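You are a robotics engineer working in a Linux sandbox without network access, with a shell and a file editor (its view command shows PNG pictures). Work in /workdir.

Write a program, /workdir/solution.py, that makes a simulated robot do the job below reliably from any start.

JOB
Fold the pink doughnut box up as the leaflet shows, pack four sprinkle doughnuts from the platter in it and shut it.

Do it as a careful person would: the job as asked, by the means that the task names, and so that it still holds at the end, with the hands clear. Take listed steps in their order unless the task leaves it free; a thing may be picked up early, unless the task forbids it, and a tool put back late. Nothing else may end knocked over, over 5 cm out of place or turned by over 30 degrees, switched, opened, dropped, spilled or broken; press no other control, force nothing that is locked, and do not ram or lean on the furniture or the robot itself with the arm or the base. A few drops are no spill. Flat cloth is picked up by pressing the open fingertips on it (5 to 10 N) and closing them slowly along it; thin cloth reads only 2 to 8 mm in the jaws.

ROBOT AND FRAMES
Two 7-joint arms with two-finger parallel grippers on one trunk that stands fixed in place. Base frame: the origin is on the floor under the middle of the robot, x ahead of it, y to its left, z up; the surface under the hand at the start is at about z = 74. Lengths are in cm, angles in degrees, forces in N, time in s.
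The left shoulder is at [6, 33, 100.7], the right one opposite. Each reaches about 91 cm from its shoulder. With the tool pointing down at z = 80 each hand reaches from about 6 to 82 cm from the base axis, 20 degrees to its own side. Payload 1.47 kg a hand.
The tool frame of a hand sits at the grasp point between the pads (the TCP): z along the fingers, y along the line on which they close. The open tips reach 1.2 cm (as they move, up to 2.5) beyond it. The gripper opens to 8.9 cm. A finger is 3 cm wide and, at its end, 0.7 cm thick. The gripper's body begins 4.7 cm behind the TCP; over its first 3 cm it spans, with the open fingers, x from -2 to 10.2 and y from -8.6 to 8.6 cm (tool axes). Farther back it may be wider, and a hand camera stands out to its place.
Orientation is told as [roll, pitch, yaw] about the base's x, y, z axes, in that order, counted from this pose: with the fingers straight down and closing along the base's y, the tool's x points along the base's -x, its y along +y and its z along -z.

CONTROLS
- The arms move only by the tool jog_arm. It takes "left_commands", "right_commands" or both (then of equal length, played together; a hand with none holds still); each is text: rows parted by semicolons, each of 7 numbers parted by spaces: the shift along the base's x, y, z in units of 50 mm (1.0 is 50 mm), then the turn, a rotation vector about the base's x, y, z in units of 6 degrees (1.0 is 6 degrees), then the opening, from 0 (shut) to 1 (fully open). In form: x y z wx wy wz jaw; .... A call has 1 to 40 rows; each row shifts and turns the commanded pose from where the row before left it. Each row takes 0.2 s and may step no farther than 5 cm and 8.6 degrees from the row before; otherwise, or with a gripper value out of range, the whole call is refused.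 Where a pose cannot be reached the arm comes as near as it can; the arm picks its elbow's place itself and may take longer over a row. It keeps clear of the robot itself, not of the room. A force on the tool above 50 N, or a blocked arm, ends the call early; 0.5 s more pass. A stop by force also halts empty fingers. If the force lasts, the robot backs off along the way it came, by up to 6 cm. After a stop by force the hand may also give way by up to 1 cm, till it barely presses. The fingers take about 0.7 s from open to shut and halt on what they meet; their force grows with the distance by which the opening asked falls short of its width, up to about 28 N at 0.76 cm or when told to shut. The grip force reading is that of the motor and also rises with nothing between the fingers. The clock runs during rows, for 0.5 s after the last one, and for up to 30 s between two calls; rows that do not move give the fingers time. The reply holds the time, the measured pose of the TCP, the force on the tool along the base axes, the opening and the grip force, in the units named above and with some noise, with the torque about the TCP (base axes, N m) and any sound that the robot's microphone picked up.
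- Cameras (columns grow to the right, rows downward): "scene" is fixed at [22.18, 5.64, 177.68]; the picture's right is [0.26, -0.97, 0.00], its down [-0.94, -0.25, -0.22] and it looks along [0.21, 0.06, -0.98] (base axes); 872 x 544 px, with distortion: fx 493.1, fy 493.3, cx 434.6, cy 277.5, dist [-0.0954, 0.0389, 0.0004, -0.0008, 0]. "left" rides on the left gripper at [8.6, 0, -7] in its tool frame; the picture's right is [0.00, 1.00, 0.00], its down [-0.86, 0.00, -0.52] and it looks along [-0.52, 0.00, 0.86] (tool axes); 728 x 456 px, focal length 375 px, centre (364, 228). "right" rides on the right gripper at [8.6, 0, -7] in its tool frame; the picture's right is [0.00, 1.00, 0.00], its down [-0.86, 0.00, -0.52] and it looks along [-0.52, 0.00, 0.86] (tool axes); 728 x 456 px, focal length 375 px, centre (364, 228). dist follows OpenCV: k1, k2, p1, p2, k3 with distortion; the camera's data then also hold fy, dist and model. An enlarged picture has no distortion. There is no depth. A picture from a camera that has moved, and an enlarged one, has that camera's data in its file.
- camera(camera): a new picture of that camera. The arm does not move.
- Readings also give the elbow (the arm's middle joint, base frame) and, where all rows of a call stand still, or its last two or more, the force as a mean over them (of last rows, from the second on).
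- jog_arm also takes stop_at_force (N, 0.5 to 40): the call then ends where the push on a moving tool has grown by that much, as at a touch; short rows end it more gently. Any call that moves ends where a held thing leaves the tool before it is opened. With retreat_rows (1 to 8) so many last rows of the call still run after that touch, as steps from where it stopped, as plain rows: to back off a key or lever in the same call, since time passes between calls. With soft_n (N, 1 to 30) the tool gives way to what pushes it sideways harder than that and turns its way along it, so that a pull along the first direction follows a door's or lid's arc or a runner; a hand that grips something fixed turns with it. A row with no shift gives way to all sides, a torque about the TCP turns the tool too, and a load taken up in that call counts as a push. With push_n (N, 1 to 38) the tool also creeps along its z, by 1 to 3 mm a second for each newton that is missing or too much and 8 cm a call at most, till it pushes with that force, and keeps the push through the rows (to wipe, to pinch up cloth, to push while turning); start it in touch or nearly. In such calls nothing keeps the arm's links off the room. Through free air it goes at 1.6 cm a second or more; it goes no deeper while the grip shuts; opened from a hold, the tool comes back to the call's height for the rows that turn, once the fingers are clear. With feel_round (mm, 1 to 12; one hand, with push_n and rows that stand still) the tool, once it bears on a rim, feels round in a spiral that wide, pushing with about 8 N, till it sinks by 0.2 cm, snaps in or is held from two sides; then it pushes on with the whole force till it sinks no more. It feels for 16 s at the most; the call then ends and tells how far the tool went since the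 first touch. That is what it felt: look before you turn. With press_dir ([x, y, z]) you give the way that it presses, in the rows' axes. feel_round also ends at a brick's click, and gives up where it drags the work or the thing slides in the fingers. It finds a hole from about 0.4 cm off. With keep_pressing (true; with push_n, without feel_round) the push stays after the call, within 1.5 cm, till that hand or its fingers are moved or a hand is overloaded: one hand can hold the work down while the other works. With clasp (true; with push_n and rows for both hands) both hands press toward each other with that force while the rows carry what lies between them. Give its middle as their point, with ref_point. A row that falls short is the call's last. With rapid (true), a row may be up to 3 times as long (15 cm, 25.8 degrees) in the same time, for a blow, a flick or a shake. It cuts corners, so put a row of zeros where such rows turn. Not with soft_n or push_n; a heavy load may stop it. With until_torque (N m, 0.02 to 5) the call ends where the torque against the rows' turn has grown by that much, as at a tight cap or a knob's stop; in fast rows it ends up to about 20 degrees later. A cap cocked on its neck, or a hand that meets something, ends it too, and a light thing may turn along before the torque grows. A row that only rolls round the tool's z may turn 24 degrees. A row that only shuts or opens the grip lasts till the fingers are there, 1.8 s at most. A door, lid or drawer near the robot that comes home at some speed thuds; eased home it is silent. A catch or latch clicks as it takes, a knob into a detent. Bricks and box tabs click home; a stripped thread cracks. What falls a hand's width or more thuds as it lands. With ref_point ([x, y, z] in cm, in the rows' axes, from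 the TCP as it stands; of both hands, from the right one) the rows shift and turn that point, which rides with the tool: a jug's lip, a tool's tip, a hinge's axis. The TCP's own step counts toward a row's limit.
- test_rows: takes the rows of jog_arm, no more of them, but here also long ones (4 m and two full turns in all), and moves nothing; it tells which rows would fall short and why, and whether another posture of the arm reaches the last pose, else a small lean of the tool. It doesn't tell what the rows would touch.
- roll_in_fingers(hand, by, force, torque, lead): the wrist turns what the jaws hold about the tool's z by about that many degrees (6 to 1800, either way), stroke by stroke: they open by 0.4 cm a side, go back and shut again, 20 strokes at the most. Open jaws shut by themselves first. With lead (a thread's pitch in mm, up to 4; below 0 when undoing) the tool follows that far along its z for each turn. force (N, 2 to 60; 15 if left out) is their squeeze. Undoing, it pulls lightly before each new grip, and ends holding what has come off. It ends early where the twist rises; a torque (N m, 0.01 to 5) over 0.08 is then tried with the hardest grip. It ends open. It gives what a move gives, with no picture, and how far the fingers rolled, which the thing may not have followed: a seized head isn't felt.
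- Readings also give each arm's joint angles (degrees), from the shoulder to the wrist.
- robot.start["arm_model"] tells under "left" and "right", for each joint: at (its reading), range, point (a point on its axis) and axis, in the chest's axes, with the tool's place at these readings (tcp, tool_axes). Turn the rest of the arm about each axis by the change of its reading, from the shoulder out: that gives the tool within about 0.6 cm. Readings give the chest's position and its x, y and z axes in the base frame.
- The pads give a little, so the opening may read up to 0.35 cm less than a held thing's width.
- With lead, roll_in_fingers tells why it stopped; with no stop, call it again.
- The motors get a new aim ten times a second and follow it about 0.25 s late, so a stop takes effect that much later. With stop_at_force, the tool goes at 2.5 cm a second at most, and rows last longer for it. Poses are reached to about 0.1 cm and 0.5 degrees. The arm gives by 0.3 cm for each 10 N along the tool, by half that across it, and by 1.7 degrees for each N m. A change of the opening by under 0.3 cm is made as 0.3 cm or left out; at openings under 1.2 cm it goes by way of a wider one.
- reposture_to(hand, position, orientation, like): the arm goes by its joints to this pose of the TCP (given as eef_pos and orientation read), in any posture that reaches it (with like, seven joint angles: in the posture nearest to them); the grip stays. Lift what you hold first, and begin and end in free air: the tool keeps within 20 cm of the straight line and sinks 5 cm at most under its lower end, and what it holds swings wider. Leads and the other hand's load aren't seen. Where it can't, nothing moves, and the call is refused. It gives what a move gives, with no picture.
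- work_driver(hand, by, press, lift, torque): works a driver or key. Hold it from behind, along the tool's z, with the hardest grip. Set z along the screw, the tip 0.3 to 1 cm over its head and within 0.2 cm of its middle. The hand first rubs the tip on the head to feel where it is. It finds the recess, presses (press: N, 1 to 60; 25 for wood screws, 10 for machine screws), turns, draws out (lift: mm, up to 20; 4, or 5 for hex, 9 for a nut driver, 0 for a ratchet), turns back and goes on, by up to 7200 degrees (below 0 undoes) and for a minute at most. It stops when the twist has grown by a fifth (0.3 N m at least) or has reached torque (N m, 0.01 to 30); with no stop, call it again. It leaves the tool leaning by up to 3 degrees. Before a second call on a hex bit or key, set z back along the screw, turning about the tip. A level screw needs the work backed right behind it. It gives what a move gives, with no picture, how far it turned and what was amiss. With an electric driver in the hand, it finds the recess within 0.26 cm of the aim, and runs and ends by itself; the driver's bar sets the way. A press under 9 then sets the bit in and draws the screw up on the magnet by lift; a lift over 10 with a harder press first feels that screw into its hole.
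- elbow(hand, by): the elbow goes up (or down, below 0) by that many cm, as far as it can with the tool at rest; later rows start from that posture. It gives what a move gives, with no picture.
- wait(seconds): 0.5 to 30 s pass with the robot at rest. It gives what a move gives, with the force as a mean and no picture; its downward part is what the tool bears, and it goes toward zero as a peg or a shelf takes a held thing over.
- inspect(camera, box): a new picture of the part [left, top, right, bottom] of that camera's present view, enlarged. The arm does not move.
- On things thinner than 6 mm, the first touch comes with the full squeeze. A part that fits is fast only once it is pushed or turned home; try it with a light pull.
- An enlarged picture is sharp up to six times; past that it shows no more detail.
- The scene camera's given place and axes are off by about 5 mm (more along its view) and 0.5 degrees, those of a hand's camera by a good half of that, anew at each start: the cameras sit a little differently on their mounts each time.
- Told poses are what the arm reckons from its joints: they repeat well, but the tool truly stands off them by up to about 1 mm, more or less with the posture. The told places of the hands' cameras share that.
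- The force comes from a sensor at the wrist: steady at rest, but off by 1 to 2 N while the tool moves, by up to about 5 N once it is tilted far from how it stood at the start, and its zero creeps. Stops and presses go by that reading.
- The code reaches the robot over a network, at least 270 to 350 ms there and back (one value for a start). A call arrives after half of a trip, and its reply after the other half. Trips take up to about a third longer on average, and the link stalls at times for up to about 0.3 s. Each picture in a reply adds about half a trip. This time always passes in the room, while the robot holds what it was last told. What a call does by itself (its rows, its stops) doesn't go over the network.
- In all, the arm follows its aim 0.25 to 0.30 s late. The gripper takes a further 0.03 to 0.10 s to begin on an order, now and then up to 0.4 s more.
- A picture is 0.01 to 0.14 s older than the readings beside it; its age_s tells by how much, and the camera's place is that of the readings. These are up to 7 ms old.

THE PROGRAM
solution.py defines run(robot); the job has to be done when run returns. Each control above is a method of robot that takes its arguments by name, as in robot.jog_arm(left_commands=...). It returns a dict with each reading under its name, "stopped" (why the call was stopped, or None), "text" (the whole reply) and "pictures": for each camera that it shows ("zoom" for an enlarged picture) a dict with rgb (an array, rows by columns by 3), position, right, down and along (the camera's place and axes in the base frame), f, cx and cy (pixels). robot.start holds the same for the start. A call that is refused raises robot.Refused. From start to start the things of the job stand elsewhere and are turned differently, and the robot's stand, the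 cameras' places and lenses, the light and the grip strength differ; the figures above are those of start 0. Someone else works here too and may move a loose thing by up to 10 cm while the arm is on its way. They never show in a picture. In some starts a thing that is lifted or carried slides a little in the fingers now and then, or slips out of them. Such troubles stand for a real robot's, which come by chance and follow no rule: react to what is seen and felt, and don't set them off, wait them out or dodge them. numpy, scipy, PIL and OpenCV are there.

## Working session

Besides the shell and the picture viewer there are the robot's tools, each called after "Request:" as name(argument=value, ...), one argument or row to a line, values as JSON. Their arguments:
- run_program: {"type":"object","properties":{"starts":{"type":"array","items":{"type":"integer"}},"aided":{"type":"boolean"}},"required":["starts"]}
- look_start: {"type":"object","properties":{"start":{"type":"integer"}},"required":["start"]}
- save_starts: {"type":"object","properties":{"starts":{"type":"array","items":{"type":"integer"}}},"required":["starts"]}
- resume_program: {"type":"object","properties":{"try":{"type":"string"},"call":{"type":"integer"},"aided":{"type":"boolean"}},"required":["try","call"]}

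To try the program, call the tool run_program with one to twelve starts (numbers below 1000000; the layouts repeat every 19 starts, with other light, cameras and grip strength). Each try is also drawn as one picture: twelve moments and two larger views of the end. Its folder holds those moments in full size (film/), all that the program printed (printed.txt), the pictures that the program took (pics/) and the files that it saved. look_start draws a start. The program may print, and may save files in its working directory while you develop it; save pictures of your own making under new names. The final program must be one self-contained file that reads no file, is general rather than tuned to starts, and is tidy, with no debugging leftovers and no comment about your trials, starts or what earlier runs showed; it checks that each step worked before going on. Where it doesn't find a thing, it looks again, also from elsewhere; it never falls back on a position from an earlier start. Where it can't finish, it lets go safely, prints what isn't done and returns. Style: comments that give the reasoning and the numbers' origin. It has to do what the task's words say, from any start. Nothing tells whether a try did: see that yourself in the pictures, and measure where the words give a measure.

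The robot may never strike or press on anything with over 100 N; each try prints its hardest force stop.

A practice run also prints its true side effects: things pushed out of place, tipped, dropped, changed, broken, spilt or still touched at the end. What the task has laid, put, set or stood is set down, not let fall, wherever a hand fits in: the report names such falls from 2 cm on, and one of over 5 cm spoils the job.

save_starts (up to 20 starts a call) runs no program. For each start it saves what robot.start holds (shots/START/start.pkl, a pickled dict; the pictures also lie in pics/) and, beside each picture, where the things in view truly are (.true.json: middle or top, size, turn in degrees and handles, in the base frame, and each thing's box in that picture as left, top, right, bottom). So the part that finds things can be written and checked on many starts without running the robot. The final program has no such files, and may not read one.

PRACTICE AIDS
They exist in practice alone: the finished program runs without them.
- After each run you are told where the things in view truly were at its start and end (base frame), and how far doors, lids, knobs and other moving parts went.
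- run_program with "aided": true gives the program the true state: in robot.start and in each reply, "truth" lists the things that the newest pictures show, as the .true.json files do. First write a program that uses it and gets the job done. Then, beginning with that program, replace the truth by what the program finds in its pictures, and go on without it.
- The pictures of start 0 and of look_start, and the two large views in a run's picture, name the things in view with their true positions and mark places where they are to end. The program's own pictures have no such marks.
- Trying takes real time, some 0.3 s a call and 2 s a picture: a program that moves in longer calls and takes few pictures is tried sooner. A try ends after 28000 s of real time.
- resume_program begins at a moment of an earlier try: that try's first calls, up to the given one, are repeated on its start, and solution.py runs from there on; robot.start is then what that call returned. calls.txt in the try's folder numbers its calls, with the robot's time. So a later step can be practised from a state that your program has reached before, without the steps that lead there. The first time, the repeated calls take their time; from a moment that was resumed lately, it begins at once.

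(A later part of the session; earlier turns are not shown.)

```bash
cd /workdir && cat prog/d_vision.py prog/e_plan.py
```

```text
# ------------------------------------------------------------------------------------- seeing

def disc(radius):
    size = 2 * int(round(radius)) + 1
    return cv2.getStructuringElement(cv2.MORPH_ELLIPSE, (size, size))


def sample(image, pixels):
    """The image's values at these pixel positions; NaN outside it."""
    flat = np.asarray(pixels, np.float32).reshape(-1, pixels.shape[-2], 2)
    return cv2.remap(image, flat[..., 0], flat[..., 1], cv2.INTER_LINEAR, borderValue=np.nan).reshape(pixels.shape[:-1])


class View:
    """A hand camera's picture, with its colours told apart."""

    def __init__(self, hand, picture, wood=None):
        self.hand = hand
        self.told = (np.array(picture["position"], float),
                     Rotation.from_matrix(np.transpose([picture[k] for k in ("right", "down", "along")])).as_matrix())
        self.f, self.centre = picture["f"], np.array([picture["cx"], picture["cy"]]) - 0.5
        self.mount(np.zeros(6))
        # Two shares of the brightness that shadows hardly change.  Against the wooden table, pink
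        # card has 0.13 more magenta and white things have 0.12 less yellow, whatever the light's
        # cast; so both are counted from the wood as this camera sees it.  The 30 calms dark pixels.
        r, g, b = cv2.GaussianBlur(picture["rgb"].astype(np.float32), (0, 0), 0.7).transpose(2, 0, 1)
        total = r + g + b + 30
        magenta, yellow = (r + b - 2 * g) / total, (r - b) / total
        table = (yellow > 0.19) & (magenta < 0.06)
        self.wood = wood or ((np.median(magenta[table]), np.median(yellow[table])) if table.any() else (-0.01, 0.24))
        self.pink = (magenta - np.float32(self.wood[0])) / np.float32(0.13)
        self.yellow = (yellow - np.float32(self.wood[1])) / np.float32(0.12) + 1
        # Wide black patches are fingers: what lies behind them is not known.
        black = ((total < 190) & (self.pink < 0.5)).astype(np.uint8)
        hidden = cv2.dilate(cv2.morphologyEx(black, cv2.MORPH_OPEN, disc(6)), disc(4)) > 0
        self.pink[hidden] = self.yellow[hidden] = np.nan

    def mount(self, error):
        """Apply the camera's mounting error: a shift and a turn, both in its own axes."""
        position, axes = self.told
        self.eye = position + axes @ error[:3]
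        self.axes = axes @ Rotation.from_rotvec(error[3:], degrees=True).as_matrix()
        return self

    def project(self, points):
        local = (points - self.eye) @ self.axes
        return self.centre + self.f * local[..., :2] / np.maximum(local[..., 2:], 0.1)

    def rays(self, pixels):
        rays = np.c_[(pixels - self.centre) / self.f, np.ones(len(pixels))] @ self.axes.T
        return rays / np.linalg.norm(rays, axis=1, keepdims=True)

    def pink_edges(self, carton, among=None):
        """Rim points at which this view should show pink ending: their numbers, their pixels
        and the picture's direction from pink to not pink."""
        points, along = carton.rim(), carton.rim_along()
        pixels = self.project(points)
        ids = np.flatnonzero(np.isfinite(sample(self.pink, pixels)) & (True if among is None else among))
        points, pixels = points[ids], pixels[ids]
        across = (self.project(points + 0.05 * along[ids]) - pixels)[:, ::-1] * (1, -1)
        across /= np.linalg.norm(across, axis=1, keepdims=True) + 1e-9
        probes = np.vstack([pixels + k * across for k in (-2.5, -0.4, 0.4, 2.5)])
        depth, pink = (a.reshape(4, -1) for a in carton.cast(self.eye, self.rays(probes)))
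        sense = pink[0].astype(int) + pink[1] - pink[2] - pink[3]
        keep = (np.abs(sense) == 2) & (depth[1:3].min(0) > np.linalg.norm(points - self.eye, axis=1) - 0.5)
        return ids[keep], pixels[keep], across[keep] * np.sign(sense[keep])[:, None]

    def edge_offsets(self, pixels, across, reach):
        """How many pixels from each expected edge the nearest real one lies (inf: none within
        reach, NaN: hidden)."""
        steps = np.arange(-reach - 1, reach + 1.01, 0.5)
        level = sample(self.pink, pixels[:, None] + steps[:, None] * across[:, None]) - 0.5
        before, after = level[:, :-1], level[:, 1:]
        falls = (before > 0) & (after <= 0)
        offsets = np.where(falls, steps[:-1] + 0.5 * before / np.where(falls, before - after, 1), np.inf)
        nearest = offsets[np.arange(len(offsets)), np.abs(offsets).argmin(1)]
        return np.where(np.isnan(level[:, np.abs(steps) <= 2]).any(1), np.nan, nearest)


def fit_edges(build, guess, spread, reaches):
    """Robust least squares that lays the model's pink edges on those of the pictures.

    build(x) gives the carton and its views for the parameters x; spread says how far each of
    them may be off the guess.  Each round searches less far (reaches, in pixels)."""
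    x, spread = np.array(guess, float), np.asarray(spread, float)
    for reach in reaches:
        carton, views = build(x)
        marks = []
        for view in views:
            ids, pixels, across = view.pink_edges(carton)
            offsets = view.edge_offsets(pixels, across, reach) if len(ids) else np.zeros(0)
            found = np.isfinite(offsets)
            marks.append((ids[found], across[found], (pixels * across).sum(1)[found] + offsets[found]))

        def misses(x):
            carton, views = build(x)
            rim = carton.rim()
            return np.concatenate([(view.project(rim[ids]) * across).sum(1) - seen
                                   for view, (ids, across, seen) in zip(views, marks)])
        miss = misses(x)
        slopes = np.transpose([(misses(x + 0.01 * unit) - miss) / 0.01 for unit in np.eye(len(x))])
        step = np.zeros(len(x))
        for _ in range(6):
            weighed = slopes.T / (1 + ((miss + slopes @ step) / (0.25 * reach)) ** 2)
            step = -np.linalg.solve(weighed @ slopes + np.diag(spread ** -2), weighed @ miss + (x - guess) / spread ** 2)
        x += step
    return x


def fit_carton(views, carton, loose=(), reaches=(20, 12, 6, 3, 3)):
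    """The carton's place, and the angles of the loose creases, from a near guess."""
    def build(x):
        return Carton(x[:3], carton.bends | dict(zip(loose, x[3:]))), views
    guess = np.r_[carton.place, [carton.bends[name] for name in loose]]
    return build(fit_edges(build, guess, [2, 2, 5] + [5] * len(loose), reaches))[0]


def count_edges(views, carton, names, within):
    """How many of these panels' expected edge points the pictures show within so many pixels,
    and how many they should show."""
    among = np.isin(RIM_PANEL, [list(PANELS).index(name) for name in names])
    hits = total = 0
    for view in views:
        ids, pixels, across = view.pink_edges(carton, among)
        if len(ids):
            offsets = view.edge_offsets(pixels, across, within)
            hits, total = hits + (np.abs(offsets) < within).sum(), total + (~np.isnan(offsets)).sum()
    return hits, total


def agreement(views, carton, names=PANELS, within=2):
    hits, total = count_edges(views, carton, names, within)
    return hits / (total + 2)


def likeliest(views, cartons):
    return max(cartons, key=lambda carton: agreement(views, carton, within=3))


def measure(views, carton, loose):
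    """The carton's place and the angles of the loose creases.  Where a flap is not about where
    it was expected, all angles are tried for it and for the panels that it carries."""
    carton = fit_carton(views, fit_carton(views, carton), loose)
    for name in (name for name in PANELS if name in loose):
        if agreement(views, carton, [name]) < 0.6:
            def score(angle):
                hits, total = count_edges(views, carton.bent({name: angle}), family(name), 3)
                return hits - 0.25 * total
            angles = [carton.bends[name], *range(-84 if "ear" in name else 0, 125, 4)]
            carton = fit_carton(views, carton.bent({name: max(angles, key=score)}), loose, (6, 3, 3))
    return carton


def fit_mounts(views, carton):
    """Each hand camera's mounting error, from views of the resting blank from several sides.

    The error turns with the hand while the blank stays, which tells the two apart.  The spreads
    are those that the cameras are said to have."""
    def build(x):
        errors = dict(zip(HANDS, x[3:].reshape(2, 6)))
        return carton.moved(x[:3]), [view.mount(errors[view.hand]) for view in views]
    x = fit_edges(build, np.r_[carton.place, np.zeros(12)], [2, 2, 5] + [0.3] * 12, (16, 10, 5, 3, 3))
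    return build(x)[0], dict(zip(HANDS, x[3:].reshape(2, 6)))


class Plan:
    """A patch of the table seen from straight above: rows run along x, columns along y."""

    def __init__(self, corner, size, cell):
        self.corner, self.cell = np.array(corner, float), cell
        self.shape = tuple(int(length / cell) for length in size)
        self.points = self.corner + cell * np.indices(self.shape).transpose(1, 2, 0)

    def cells(self, points):
        """Where points of the base frame lie in a layer, as OpenCV's (column, row)."""
        return ((points[..., :2] - self.corner) / self.cell)[..., ::-1]

    def layer(self, view, image, height):
        """The view's image laid onto the level plane at this height above the table."""
        return sample(image, view.project(np.dstack([self.points, np.full(self.shape, TABLE + height)])))


WORKTOP = Plan((0, -60), (105, 145), 0.5)


def footprint(plan, carton):
    """The cells that the box covers."""
    cover = np.zeros(plan.shape, np.uint8)
    for name, (R, t) in carton.frames().items():
        corners = np.round(plan.cells(PANELS[name].corners @ R.T + t) * 16).astype(np.int32)
        cv2.fillConvexPoly(cover, corners, 1, shift=4)
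    return cover


def search_carton(views, bends, yaws):
    """The place at which the box's footprint best covers pink, with no pink round it."""
    layers = np.array([WORKTOP.layer(view, view.pink, CARD) for view in views])
    pink = np.nansum(2 * layers.clip(0, 1) - 1, 0) / np.maximum(1, np.isfinite(layers).sum(0))
    around = Plan((-37, -37), (74.5, 74.5), WORKTOP.cell)
    half = around.shape[0] // 2
    pink = np.pad(pink.astype(np.float32), half)
    best = (-np.inf, None)
    for yaw in yaws:
        cover = footprint(around, Carton((0, 0, yaw), bends))
        template = 2.0 * cover - cv2.dilate(cover, disc(5))
        _, score, _, (column, row) = cv2.minMaxLoc(cv2.matchTemplate(pink, template.astype(np.float32), cv2.TM_CCORR))
        best = max(best, (score, (*WORKTOP.points[min(row, WORKTOP.shape[0] - 1), min(column, WORKTOP.shape[1] - 1)], yaw)))
    return Carton(best[1], bends)


def locate(views, bends, yaws, loose):
    """Find the box anywhere.  A raised lid misleads the search by some cm along the box, so the fit
    is begun at several places."""
    rough = search_carton(views, bends, yaws)
    starts = [rough.moved(rough.place + shift * rough.axes[:, 1]) for shift in range(-6, 7, 2)]
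    return measure(views, likeliest(views, [fit_carton(views, start, reaches=(16, 8, 4)) for start in starts]), loose)


class Room:
    """What the survey shows of the table: its near edge and the distance to all that stands on it."""

    def __init__(self, views, carton):
        layers = np.array([WORKTOP.layer(view, np.maximum(view.yellow, view.pink), 0) for view in views])
        seen = np.isfinite(layers).any(0)
        own = cv2.dilate(footprint(WORKTOP, carton), disc(1)) > 0
        # Bare wood in every view that shows the spot.  Opening and closing drop specks and the
        # box's own cut edges; doughnuts and the leaflet's pink drawings are islands apart.
        free = ((seen & ~(layers < 0.5).any(0)) | own).astype(np.uint8)
        free = cv2.morphologyEx(free | (self.near_box(carton, views) & seen), cv2.MORPH_OPEN, disc(2))
        labels = cv2.connectedComponents(free)[1]
        free = labels == np.bincount(labels[own]).argmax()
        x = WORKTOP.points[:, 0, 0]
        first = free.argmax(0)
        ends = free.any(0) & seen[np.maximum(first - 2, 0), np.arange(len(first))]
        self.edge = float(np.median(x[first[ends]])) if ends.any() else float(x[first[free.any(0)]].min())
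        blocked = cv2.morphologyEx((seen & ~free & (x[:, None] > self.edge + 2)).astype(np.uint8), cv2.MORPH_OPEN, disc(2))
        self.distance = WORKTOP.cell * (cv2.distanceTransform(1 - blocked, cv2.DIST_L2, 5)
                                        - cv2.distanceTransform(blocked, cv2.DIST_L2, 5))

    @staticmethod
    def near_box(carton, views):
        """The cells that the box's raised flaps hide from any of the views."""
        cover = np.zeros(WORKTOP.shape, np.uint8)
        rim = carton.rim()
        rim = rim[rim[:, 2] > TABLE + 1]
        for view in views:
            shadow = view.eye + (rim - view.eye) * ((view.eye[2] - TABLE) / (view.eye[2] - rim[:, 2:]))
            for column, row in np.round(WORKTOP.cells(shadow)).astype(int):
                cv2.circle(cover, (int(column), int(row)), 1, 1, -1)
        return cover

    def clearance(self, points):
        cells = np.round(WORKTOP.cells(points)).astype(int)
        return self.distance[cells[..., 1].clip(0, WORKTOP.shape[0] - 1), cells[..., 0].clip(0, WORKTOP.shape[1] - 1)]


DOUGHNUT_RADIUS = 2.42
PLATTER_FLOOR = 0.6
DOUGHNUT_MIDDLE = PLATTER_FLOOR + 1.1


def dough(view):
    """1 where the picture shows doughnut, 0 elsewhere: their yellow reads 1.8, wood's 1.3 at most."""
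    return np.clip((view.yellow - 1.25) / 0.25, 0, 1)


def ground_under(view, spot):
    """The height of what the doughnut lies on, told by the colour round it: table, card or platter."""
    ring = np.r_[spot, TABLE] + (DOUGHNUT_RADIUS + 0.8) * np.transpose([*cos_sin(np.arange(0, 360, 10)), np.zeros(36)])
    pink, yellow = (sample(image, view.project(ring)) for image in (view.pink, view.yellow))
    counts = [(np.abs(yellow - 1) < 0.3).sum(), (pink > 0.5).sum(), ((yellow < 0.6) & (pink < 0.5)).sum()]
    return (0, CARD, PLATTER_FLOOR)[np.argmax(counts)]


def find_doughnuts(views):
    """The middles (x, y) of the doughnuts that the views show whole, the best seen first."""
    found = []
    for view in views:
        plan = Plan(view.eye[:2] - 45, (90, 90), 0.15)
        layer = plan.layer(view, dough(view), DOUGHNUT_MIDDLE)
        layer, seen = np.nan_to_num(layer), np.isfinite(layer).astype(np.float32)
        kernel = disc(DOUGHNUT_RADIUS / plan.cell).astype(np.float32)
        share, whole = (cv2.filter2D(image, -1, kernel / kernel.sum()) for image in (layer, seen))
        while share.max() > 0.55:
            row, column = np.unravel_index(share.argmax(), share.shape)
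            spot = plan.points[row, column]
            for _ in range(3):
                weight = layer * (np.linalg.norm(plan.points - spot, axis=2) < DOUGHNUT_RADIUS + 0.4)
                spot = np.tensordot(weight, plan.points, 2) / weight.sum()
            if whole[row, column] > 0.9:
                found.append((np.linalg.norm(spot - view.eye[:2]), spot))
            cv2.circle(share, (int(column), int(row)), int(3.6 / plan.cell), 0, -1)
    spots = []
    for _, spot in sorted(found, key=lambda item: item[0]):
        if all(np.linalg.norm(spot - other) > 3 for other in spots):
            spots.append(spot)
    return spots


# ----------------------------------------------------------------- where the hands and box stand

# A hand's place on the box: the spot (u, v) of its tip and its axes, both in the box's frame.  The
# two hands lean away from each other and turn their cameras away from each other's fingers.
Post = namedtuple("Post", "hand spot axes")
# A flat flap: a point of its crease, the worker at its free edge, and the hand that holds the blank
# in line with the worker's push so that it does not turn.  At the end of its stroke the worker
# leans back by so many degrees, to stay off the flap's face and off the holder.
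Flap = namedtuple("Flap", "crease worker holder lean_back")
FLAPS = {
    "far side": Flap((SIDE_U, 0), Post("left", (SIDE_EDGE, 0), tool(90, 0, 20)),
                     Post("right", (-4, 0), tool(-90, -22, -12)), 15),
    "near side": Flap((-SIDE_U, 0), Post("right", (-SIDE_EDGE, 0), tool(-90, 0, -20)),
                      Post("left", (4, 0), tool(180, 11, 15)), 27),
    "front wall": Flap((-4.2, -WALL_V), Post("right", (-4.2, -19.15), tool(-180, -10)),     # by a tab's end
                       Post("left", (0, 4), tool(270, 0, 15)), 0),
    "far wing": Flap((LID_U, 21), Post("left", (WING_EDGE, 21), tool(270, 0, 15)),
                     Post("right", (-2.5, 21), tool(-20, -8, -25)), 15),
    "near wing": Flap((-LID_U, 21), Post("right", (-WING_EDGE, 21), tool(-90, 0, -20)),
                      Post("left", (2.5, 21), tool(180, 15, 15)), 27),
    "tuck": Flap((0, TUCK_V), Post("left", (0, TUCK_V + TUCK), tool(180)),
                 Post("right", (0, 18), tool(-160, 0, -25)), 15),
}
# For the ears at each end of the sides: the sign of v, the worker and the holder.
EARS = {"back": (1, Post("left", (0, 12), tool(90, 0, 5)), Post("right", (0, -13), tool(-90, 0, -20))),
        "front": (-1, Post("right", (0, -9), tool(-90, 0, -5)), Post("left", (0, 18), tool(90, 0, 20)))}
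# To slide the box: each hand's axes (in the base frame, since it does not turn with the box) and
# the panels on whose middle line it may bear, the longest lever first.
SLIDERS = {"left": (tool(270, 0, 10), (("tuck", 30.5), ("lid", 26.5), ("lid", 21))),
           "right": (tool(-90, 0, -10), (("front wall", -10.7), ("front wall", -5), ("floor", 0)))}
WALL_HOLDER, WALL_HEIGHT = Post("right", (0, -7.75), tool(-180, 0, -35)), WALL + CARD
TUCK_PUSHER = Post("right", (0, -13), tool(-180, 0, -42))      # leant so far that only its tip meets the tuck
# The doughnuts' places, 1.5 cm apart, each with the yaw at which the open fingers fit beside it.
SLOTS = [((3.15, 3.3), -135), ((-3.15, 3.3), -45), ((3.15, -3.0), -45), ((-3.15, -3.0), -135)]
BODY_CLEAR = 13                        # tips at this height pass over the tray, the platter and the flaps
LID_CLEAR = 24                         # and at this one over the raised lid
EASE = 12                              # the lean that a hand may add for reach, where leaning does no harm

# What the box's place must allow: these flaps, and these further posts with their cm of slack
# (the wrist comes 5.5 cm nearer with the full added lean).
Stage = namedtuple("Stage", "flaps posts")
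TRAY_STAGE = Stage(("far side", "near side", "front wall"),
                   [(worker._replace(spot=(u, worker.spot[1])), 5.5) for _, worker, _ in EARS.values() for u in (-12, 12)])
LID_STAGE = Stage(("far wing", "near wing", "tuck"), [(Post("right", spot, tool(0)), 0) for spot, _ in SLOTS])


def placed(places, spots):
    """Where these spots (u, v) of the box lie with the box at each of the places (x, y, yaw)."""
    places, spots = np.asarray(places, float)[..., None, :], np.asarray(spots, float)
    c, s = cos_sin(places[..., 2])
    x = places[..., 0] + c * spots[:, 0] - s * spots[:, 1]
    y = places[..., 1] + s * spots[:, 0] + c * spots[:, 1]
    return np.stack([x, y, np.full_like(x, TABLE)], -1)


def awkwardness(places, carton, room, stage):
    """The sum of the squares of the cm by which each place lacks room or reach for the stage."""
    outline = carton.to_box(carton.rim()[::6])[:, :2]
    fingers, posts = [], list(stage.posts)
    for flap in (FLAPS[name] for name in stage.flaps):
        outward = np.sign(np.subtract(flap.worker.spot, flap.crease))
        fingers += [flap.worker.spot + 2.3 * outward + k * outward[::-1] for k in (-3, 0, 3)]
        posts += [(flap.worker, 0), (flap.holder, 4)]
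    fingers = placed(places, fingers)
    lacks = [2.0 - room.clearance(placed(places, outline)).min(-1), 1.5 - room.clearance(fingers).min(-1),
             room.edge + 0.5 - fingers[..., 0].min(-1)]
    lacks += [overreach(post.hand, placed(places, [post.spot])[:, 0] + height * UP, post.axes) - slack
              for post, slack in posts for height in (0, BODY_CLEAR)]
    return (np.maximum(0, lacks) ** 2).sum(0)


def best_place(carton, room, stage):
    """A place that suits the stage, not far off and toward the middle of the arms' common reach.
    Beyond 8 degrees of yaw the wrists run out of turn."""
    places = np.stack(np.meshgrid(np.arange(36, 62), np.arange(-10, 38), np.arange(-8, 9, 4)), -1).reshape(-1, 3)
    places = np.vstack([places, (*carton.place[:2], np.clip(carton.place[2], -8, 8))])
    distance = np.linalg.norm((places - carton.place) * (1, 1, 0.2), axis=1)
    off_middle = np.linalg.norm((places - (47, 17, 0)) * (1, 0.6, 0.5), axis=1)
    return places[(awkwardness(places, carton, room, stage) + 0.02 * distance + 0.004 * off_middle ** 2).argmin()]


def slide_path(carton, room, goal):
    """Places on a way to the goal that keeps the box off other things: two legs with the best bend."""
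    outline = carton.to_box(carton.rim()[::6])[:, :2]
    shifts = np.stack(np.meshgrid(np.arange(-12, 13, 3), np.arange(-12, 13, 3), (-0.5, 0, 0.5)), -1).reshape(-1, 1, 3)
    bend = (carton.place + goal) / 2 + shifts * (1, 1, goal[2] - carton.place[2])
    k = np.linspace(0, 1, 16)[1:, None]
    paths = np.concatenate([carton.place + k * (bend - carton.place), bend + k * (goal - bend)], 1)
    lack = np.maximum(0, 1.0 - room.clearance(placed(paths, outline)).min(-1))
    overhang = np.maximum(0, room.edge + 6 - paths[..., 0])
    cost = (lack ** 2 + overhang ** 2).sum(1) + 0.1 * np.linalg.norm(shifts[:, 0], axis=1)
    return paths[cost.argmin()]


def slide_posts(hand, carton, room, path):
    """Those of the hand's posts that lie flat, on the table and within reach all along the path."""
    (upright, choices), posts = SLIDERS[hand], []
    for panel, v in choices:
        track = placed([carton.place, *path], [(0, v)])[:, 0]
        tips = np.vstack([track, track[0] + BODY_CLEAR * UP])
        axes = eased(hand, tips, upright, 26)
        flat = carton.frames()[panel][0][2, 2] > cos_sin(5)[0]
        if flat and track[:, 0].min() > room.edge + 2 and overreach(hand, tips, axes).max() < 0.5:
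            posts.append(Post(hand, (0, v), carton.axes.T @ axes))
    return posts


def grasp_yaw(spot, others, carton, liking):
    """The right hand's yaw at which its open fingers best clear other doughnuts and the box's walls.

    Over this range of yaws the camera stays on the robot's side, away from the leaflet."""
    fingers = np.array([(x, side * y, 0) for side in (-1, 1) for x, y in ((-1.5, 3.5), (0, 4.1), (1.5, 3.5), (0, 2.9))])

    def cost(yaw):
        points = np.r_[spot, TABLE] + fingers @ tool(yaw).T
        gaps = [np.abs((np.abs(carton.to_box(points)[:, :2]) - 7.7).max(1)).min() - 0.3]
        gaps += [np.linalg.norm(points[:, :2] - other, axis=1).min() - DOUGHNUT_RADIUS for other in others]
        return max(0, 1.2 - min(gaps)) + 0.001 * abs(yaw - liking)
    return min(range(-150, 1, 15), key=cost)
```

```bash
cd /workdir && sed -n 1,380p prog/f_job.py
```

```text
# ------------------------------------------------------------------------------------ the job

# Pairs of places for the cameras that show the whole work area in spite of the fingers.
SURVEY = [{"left": (46, 54, 119), "right": (46, 0, 119)}, {"left": (46, 30, 119), "right": (46, -28, 119)}]
CREASE_MOMENT = 22                     # N cm that bend a crease of this card
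# The tips' height above a doughnut's foot: 0.4 cm below its widest, yet off the platter's slope, on
# which an open finger would curl up.
GRIP_HEIGHT = 0.75
CARRY_HEIGHT = 7.2                     # of the tips: the doughnut then clears the walls by 1 cm
ROUND_DOUGHNUT = 5.8                   # leaves 0.5 cm on each side of it
ON_DOUGHNUT = 3.9                      # squeezes it with 1.5 N, far from the 7 N that dent it


class Bench:
    """The two arms, what they know of the box, and the moves that all steps have in common."""

    def __init__(self, robot):
        self.robot, self.arms = robot, Arms(robot)
        self.mounts = {hand: np.zeros(6) for hand in HANDS}
        self.wood = {}
        self.headroom = {hand: BODY_CLEAR for hand in HANDS}
        self.carton = self.room = None
        self.stage = TRAY_STAGE
        self.mishaps = []                  # how else the box may stand, should the present step go wrong
        self.doughnuts = []

    def aim(self, point, axes, on_tool=TIP, **more):
        """The pose that puts this point of the tool at this point of the box's frame."""
        axes = self.carton.axes @ axes
        return Aim(self.carton.to_base(point) - axes @ on_tool, axes, **more)

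    def force(self, hand):
        return self.arms.force(hand) @ self.carton.axes

    def give(self, hand, on_tool):
        return self.carton.axes.T @ self.arms.give(hand, on_tool) @ self.carton.axes

    def eased(self, post, spots=None, most=EASE):
        """The post, leant as far as it takes to reach its spot, or all of these, from above."""
        tips = self.carton.to_base([(*spot, z) for spot in spots or [post.spot] for z in (0, BODY_CLEAR)])
        return post._replace(axes=self.carton.axes.T @ eased(post.hand, tips, self.carton.axes @ post.axes, most))

    def view(self, hand):
        view = View(hand, self.robot.camera(camera=hand)["pictures"][hand], self.wood.get(hand))
        self.wood[hand] = view.wood
        return view.mount(self.mounts[hand])

    def raise_cameras(self, eyes, yaw=0):
        """Put the cameras at these places, looking straight down, the fingers outward."""
        ways = {}
        for hand, eye in eyes.items():
            axes = tool(yaw + (90 if hand == "left" else -90)) @ rot("y", CAMERA_TILT)
            ways[hand] = [Aim(eye - axes @ CAMERA, axes, 0)]
        self.arms.travel(ways)

    def views_from(self, eyes, yaw=0):
        self.raise_cameras(eyes, yaw)
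        return [self.view(hand) for hand in eyes]

    def part(self):
        """Lift the hands clear of the box and draw each back to its own end, where it can turn."""
        try:
            self.arms.rise(self.headroom)
        except Snag:                       # the hands may be in each other's way
            for hand in reversed(HANDS):
                self.arms.rise({hand: self.headroom[hand]})
        if self.carton:
            ways = {}
            for hand, sign, limit in (("left", 1, 22), ("right", -1, 8)):
                back = limit - sign * self.carton.to_box(self.arms.point(hand))[1]
                if back > 1 and abs(self.carton.place[2]) < 20:
                    ways[hand] = [Aim(self.arms.aim[hand][0] + sign * back * self.carton.axes[:, 1])]
            if ways:
                self.arms.travel(ways)

    def guesses(self):
        return [self.carton.bent(bends) for bends in ({}, *self.mishaps)]

    def survey(self, loose=()):
        """Find the box, the doughnuts and the free table afresh, wherever they are."""
        self.part()
        for nearer in (0, 6, 3):
            views = [view for eyes in SURVEY for view in
                     self.views_from({hand: np.subtract(eye, (nearer, 0, 0)) for hand, eye in eyes.items()})]
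            if self.carton and any(self.carton.bends.values()):
                yaws = self.carton.place[2] + np.arange(-40, 41, 4)
                carton = likeliest(views, [locate(views, guess.bends, yaws, loose) for guess in self.guesses()])
            else:
                carton = fit_mounts(views, locate(views, {}, range(-180, 180, 4), loose))[0]
            if agreement(views, carton, within=4) > 0.55:
                self.carton, self.room, self.doughnuts = carton, Room(views, carton), find_doughnuts(views)
                return
        raise Snag("the box is not to be seen")

    def look(self, loose=()):
        """Measure the box from above its lid and its tray; returns the two views.  A true fit finds
        nine edges in ten, one that is off by a panel's width fewer than half."""
        self.part()
        for _ in range(3):
            eyes = {hand: self.carton.to_base((0, v, max(28, self.headroom[hand] + 12)))
                    for hand, v in (("left", 20), ("right", -4))}
            views = self.views_from(eyes, self.carton.place[2])
            carton = likeliest(views, [measure(views, guess, loose) for guess in self.guesses()])
            if agreement(views, carton) > 0.55:
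                self.carton = carton
                return views
            self.survey(loose)
            self.make_room()
        raise Snag("the box does not look as it should")

    def make_sure(self, views):
        """Someone may have moved the box since it was measured."""
        seen = fit_carton(views, self.carton)
        shift = np.linalg.norm((seen.place - self.carton.place) * (1, 1, 0.25))
        if shift > 0.7 or agreement(views, seen, within=4) < 0.45:
            raise Snag("the box is not where it was")

    def approach(self, *posts):
        """From the look: turn the hands while they are apart, then bring them over their posts."""
        apart, over = {}, {}
        for hand, (u, v), axes in posts:
            height = self.headroom[hand]
            apart[hand] = [self.aim((min(u, 0), max(v, 22) if hand == "left" else min(v, -8), height + 2), axes)]
            over[hand] = [self.aim((u, v, height), axes)]
        for ways in (apart, over):
            self.arms.travel(ways)
            self.arms.keep_elbow_out()
        self.make_sure([self.view(hand) for hand in HANDS])

    def hover(self, post, height=CARD):
        return self.aim((*post.spot, height + 0.9), post.axes, lowest_corner(post.axes))

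    def hold(self, post, force, pull=(0, 0), height=CARD):
        """From the hover, press the fingertip on the card.  The aim lies beyond it by what the arm
        gives; about four fifths of the force arrive, the rest goes into the finger's own play."""
        corner, point = lowest_corner(post.axes), np.array([*post.spot, height])
        before, beyond = self.force(post.hand), self.give(post.hand, corner) @ (*pull, -force)
        beyond *= min(1, 3.4 / np.linalg.norm(beyond))     # 4 cm behind its aim, an arm counts as blocked
        way = [self.aim(point, post.axes, corner), self.aim(point + beyond, post.axes, corner)]
        self.arms.move({post.hand: way + PAUSE * 2}, step=0.6)
        if (self.force(post.hand) - before)[2] < 0.3 * force:
            raise Snag("the holding finger does not bear on the box")

    def take_hold(self, post, force, height=CARD):
        self.arms.lower({post.hand: self.hover(post, height)})
        self.hold(post, force, height=height)

    def make_room(self):
        """Slide the box to where the hands have room and reach for the stage."""
        for _ in range(6):
            goal = best_place(self.carton, self.room, self.stage)
            now, there = awkwardness([self.carton.place, goal], self.carton, self.room, self.stage)
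            near = np.linalg.norm((goal - self.carton.place) * (1, 1, 0.3)) < 1.2
            if abs(self.carton.place[2]) < 10 and (near or now < there + 0.8):
                return
            # The fingers creep on the card by a tenth of a shift, and by more of a turn.
            lag = (goal - self.carton.place) * (0.1, 0.1, 0.15) + (0, 0, np.clip(goal[2] - self.carton.place[2], -2, 2))
            try:
                self.slide(slide_path(self.carton, self.room, goal + lag))
            except Snag as snag:
                print(f"sliding the box: {snag}; looking again")
            self.survey()
        if abs(self.carton.place[2]) > 15:
            raise Snag("the box does not follow the fingers")

    def slide(self, path):
        """Rubber grips card (0.57) a little better than card grips wood (0.4), so two fingertips take
        the box along; to turn it as well they must be far apart."""
        posts = [post for hand in HANDS for post in slide_posts(hand, self.carton, self.room, path)[:1]]
        if not posts:
            raise Snag("the box is out of reach")
        self.arms.travel({hand: [self.aim((*spot, BODY_CLEAR), axes)] for hand, spot, axes in posts})
        self.arms.keep_elbow_out()
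        self.make_sure([self.view(hand) for hand in HANDS])
        self.arms.lower({post.hand: self.hover(post) for post in posts})
        for post in posts:
            self.hold(post, 12)
        ways = {}
        for hand, spot, _ in posts:        # one row for each place, so that the hands keep their distance
            track = placed([self.carton.place, *path], [spot])[:, 0]
            ways[hand] = [Aim(self.arms.aim[hand][0] + point - track[0]) for point in track] + PAUSE * 2
        self.carton = self.carton.moved(path[-1])
        self.arms.move(ways, step=4.9)

    def expect(self, bends):
        self.carton = self.carton.bent(bends)

    def until(self, shortfall, act, watch, what, tries=4, slack=5):
        """Act and look till nothing is lacking; shortfall() tells how many degrees still are."""
        for _ in range(tries):
            if shortfall() <= 0:
                return
            try:
                act()
            except Snag as snag:
                print(f"{what}: {snag}; looking again")
            self.look(watch)
        if shortfall() > slack:
            raise Snag(what + " does not stay as it should")


class Stroke:
    """A shut finger that lifts a flat flap by its edge and carries it round its crease."""

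    def __init__(self, bench, flap):
        self.bench, self.arms, self.lean_back = bench, bench.arms, flap.lean_back
        self.hand, self.axes = flap.worker.hand, flap.worker.axes
        self.crease = np.array([*flap.crease, CARD / 2])
        span = np.array([*flap.worker.spot, CARD / 2]) - self.crease
        self.length = np.linalg.norm(span)
        self.outward = span / self.length
        # The lowest corner of the pad that faces the flap.
        self.corner = np.array([lowest_corner(self.axes)[0], -PAD * np.sign(self.outward @ self.axes[:, 1]), TIP[2]])
        self.start = (self.crease + (self.length + 0.8) * self.outward) * (1, 1, 0)
        self.level, self.give, self.idle = 0, np.zeros((3, 3)), np.zeros(3)

    def at(self, angle, radius, push=0, bend=0):
        """The finger under the flap at this angle and this far from the crease, pushing toward the
        crease and bending with so many N."""
        c, s = cos_sin(angle)
        along, normal = c * self.outward + s * UP, c * UP - s * self.outward
        point = self.crease + radius * along - CARD / 2 * normal + self.level * max(c, 0) * UP
        axes = rot(np.cross(self.outward, UP), -self.lean_back * ramp(angle, 100, 150)) @ self.axes
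        return self.bench.aim(point + self.give @ (bend * normal - push * along), axes, self.corner)

    def move(self, way, step=3.0):
        self.arms.move({self.hand: way}, step)

    def push(self):
        return (self.bench.force(self.hand) - self.idle) @ self.outward

    def above_start(self, height):
        return self.bench.aim(self.start + height * UP, self.axes, self.corner)

    def take_stock(self):
        """The force reading and the arm's give in this posture, with the finger free."""
        self.idle, self.give = self.bench.force(self.hand), self.bench.give(self.hand, self.corner)

    def touch_down(self):
        """Feel for the table beside the edge: the finger must get lower than the card's 3 mm."""
        self.take_stock()
        if not self.arms.touch(self.hand, self.above_start(-0.5), 2):
            raise Snag("no table beside the flap")
        self.level = self.arms.point(self.hand, self.corner)[2] - TABLE

    def press_edge(self, push):
        """Slide in along the table, bearing on it lest the finger ride up onto the card."""
        self.move([self.at(0, radius, bend=-2.5) for radius in (self.length + 0.6, self.length - 0.1)]
                  + [self.at(0, self.length, push, -2)] + PAUSE * 3, step=0.25)
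        return self.push() > 0.25 * push

    def feel_edge(self, push):
        """Count the stroke from where the edge is felt."""
        for _ in range(3):
            if self.press_edge(push):
                felt = self.bench.carton.to_box(self.arms.point(self.hand, self.corner))
                self.crease += ((felt - self.crease) @ self.outward - self.length) * self.outward
                return
            self.crease -= 0.2 * self.outward
        raise Snag("the flap's edge is not to be felt")

    def lift(self, push):
        """Friction alone lifts the edge, and only in steps of 3 mm.  A first small lift leaves the
        edge just off the table, so that the finger gets a better hold for the second."""
        def lift_by(heights, push):
            angles = np.degrees(np.divide(heights, self.length))
            self.move([self.at(a, self.length, push, min(CREASE_MOMENT, 1.2 * a) / self.length) for a in angles] + PAUSE)
            return angles[-1]

        def back_down(angle):
            self.move([self.at(angle, self.length + 1), self.above_start(0.8), self.above_start(0.2)._replace(step=0.3)])
        self.feel_edge(0.6 * push)
        back_down(lift_by((0, 0.15, 0.3, 0.5, 0.8, 1.1), 0.8 * push))
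        for _ in range(4):
            self.press_edge(push)
            angle = lift_by([0, 0.15, *np.arange(0.35, 0.5 * self.length, 0.3)], push)
            if self.push() > 0.2 * push:
                return
            back_down(angle)
        raise Snag("the flap slips off the finger")

    def carry(self, first, top, push=0, press=0):
        """Swing the flap on; as it gets steep the push fades and the finger slides onto its face.
        At the end it presses with so many N more."""
        self.move([self.at(a, self.length - 0.7 * ramp(a, 30, 70), push * (1 - ramp(a, 30, 70)),
                           CREASE_MOMENT / self.length + press * ramp(a, top - 30, top))
                   for a in (*np.arange(first, top - 1, 10), top)] + PAUSE * 2)

    def leave(self, top):
        """Come back with the flap as it springs up, and go on level: lower down, the bar behind the
        pad would hook the flap's edge."""
        way = [self.at(a, self.length - 0.7) for a in np.linspace(top, 95, 6)]
        self.move(way + [Aim(way[-1].position + self.bench.carton.axes @ (4.5 * self.outward))])


class Job(Bench):
    def find_blank(self):
        """Shut the fingers, bring both arms into one known posture and survey the table."""
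        homes = {hand: Aim(np.array([42, y, 108.0]), tool(0), 0) for hand, y in (("left", 22), ("right", -24))}
        self.arms.move({hand: [home] for hand, home in homes.items()})
        for hand, home in homes.items():
            self.arms.take_posture(hand, home)
        self.survey()

    def calibrate(self):
        """See the blank from four sides with each camera, to learn how the camera sits on its hand."""
        views = self.views_from({hand: self.carton.to_base((0, v, 28)) for hand, v in (("left", 20), ("right", -4))},
                                self.carton.place[2])
        for hand, other, stops in (("left", "right", ((90, 3), (180, 10), (270, 15))),
                                   ("right", "left", ((-90, 3), (-180, 0), (-265, -7)))):
            self.raise_cameras({other: np.array(SURVEY[other == "right"][other])})
            for yaw, v in stops:
                post = self.eased(Post(hand, (0, v), tool(yaw)), most=26)
                self.arms.travel({hand: [self.aim((*post.spot, 16), post.axes)]})
                views.append(self.view(hand))
        carton, mounts = fit_mounts(views, fit_carton(views, self.carton))
        if agreement(views, carton) < 0.7:
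            raise Snag("the views of the blank do not agree")
        self.carton, self.mounts = carton, mounts

    def begin_flap(self, name, push, hold):
        """Hold the blank and get the finger under the flap; returns the stroke and its angle so far."""
        flap, angle = FLAPS[name], self.carton.bends[name]
        stroke, holder = Stroke(self, flap), self.eased(flap.holder)
        self.approach(flap.worker._replace(spot=stroke.start[:2]), holder)
        if angle > 12:                     # bent before, it stands high enough for the finger
            first = max(6, angle - np.degrees(2.5 / stroke.length))
            self.take_hold(holder, hold)
            self.arms.move({stroke.hand: [stroke.at(first, stroke.length + 1)._replace(step=1)]})
            stroke.take_stock()
            return stroke, first
        self.arms.lower({holder.hand: self.hover(holder), stroke.hand: stroke.above_start(0.5)})
        stroke.touch_down()                # first, since a stop at a touch slackens the other hand
        self.hold(holder, hold, 3 * stroke.outward[:2])
        stroke.lift(push)
        return stroke, 40

    def fold_flap(self, name, top, least, strokes=1, press=0):
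        """Bend the flap to the top angle.  It springs back to 0.6 of that, less 8 degrees, and keeps
        some degrees more with each further stroke; it must keep the least."""
        def act():
            stroke, first = self.begin_flap(name, push=15, hold=32)
            for count in range(strokes):
                stroke.carry(55 if count else first, top, 0 if count else 15, press)
                self.expect({name: least + 4} | {ear: -35 for ear in family(name)[1:]})
                stroke.leave(top)
        self.until(lambda: least - self.carton.bends[name], act, family(name), "the " + name)

    def fold_sides(self):
        """From 135 degrees on the ears meet the flat walls and bend outward, which takes some force;
        at 162 they let the side go no farther."""
        for _ in range(3):
            try:
                self.calibrate()
                break
            except Snag as snag:
                print(f"calibrating: {snag}; looking again")
                self.survey()
                self.make_room()
        self.look()
        for at in SIDES.values():
            self.fold_flap(at + " side", top=160, least=86, strokes=2, press=22)

    def fold_ears(self):
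        """Ears short of a right angle would overhang the walls' creases and block them."""
        for end in EARS:
            names = {su: f"{at} {end} ear" for su, at in SIDES.items()}
            self.until(lambda: 86 - min(self.carton.bends[name] for name in names.values()),
                       lambda: self.sweep_ears(end, {su: name for su, name in names.items() if self.carton.bends[name] < 86}),
                       family("far side") + family("near side"), f"the {end} ears")
        self.until(lambda: 88 - min(self.carton.bends[at + " side"] for at in SIDES.values()),
                   self.push_sides, family("far side") + family("near side"), "the sides", tries=2)

    def sweep_ears(self, end, names):
        """The finger goes round the ear's upright crease, 4.2 cm from it, till the ear lies on the side."""
        sv, worker, holder = EARS[end]
        worker, holder = self.eased(worker, [(-12, worker.spot[1]), (12, worker.spot[1])]), self.eased(holder)
        fingers = FINGERS @ worker.axes.T
```

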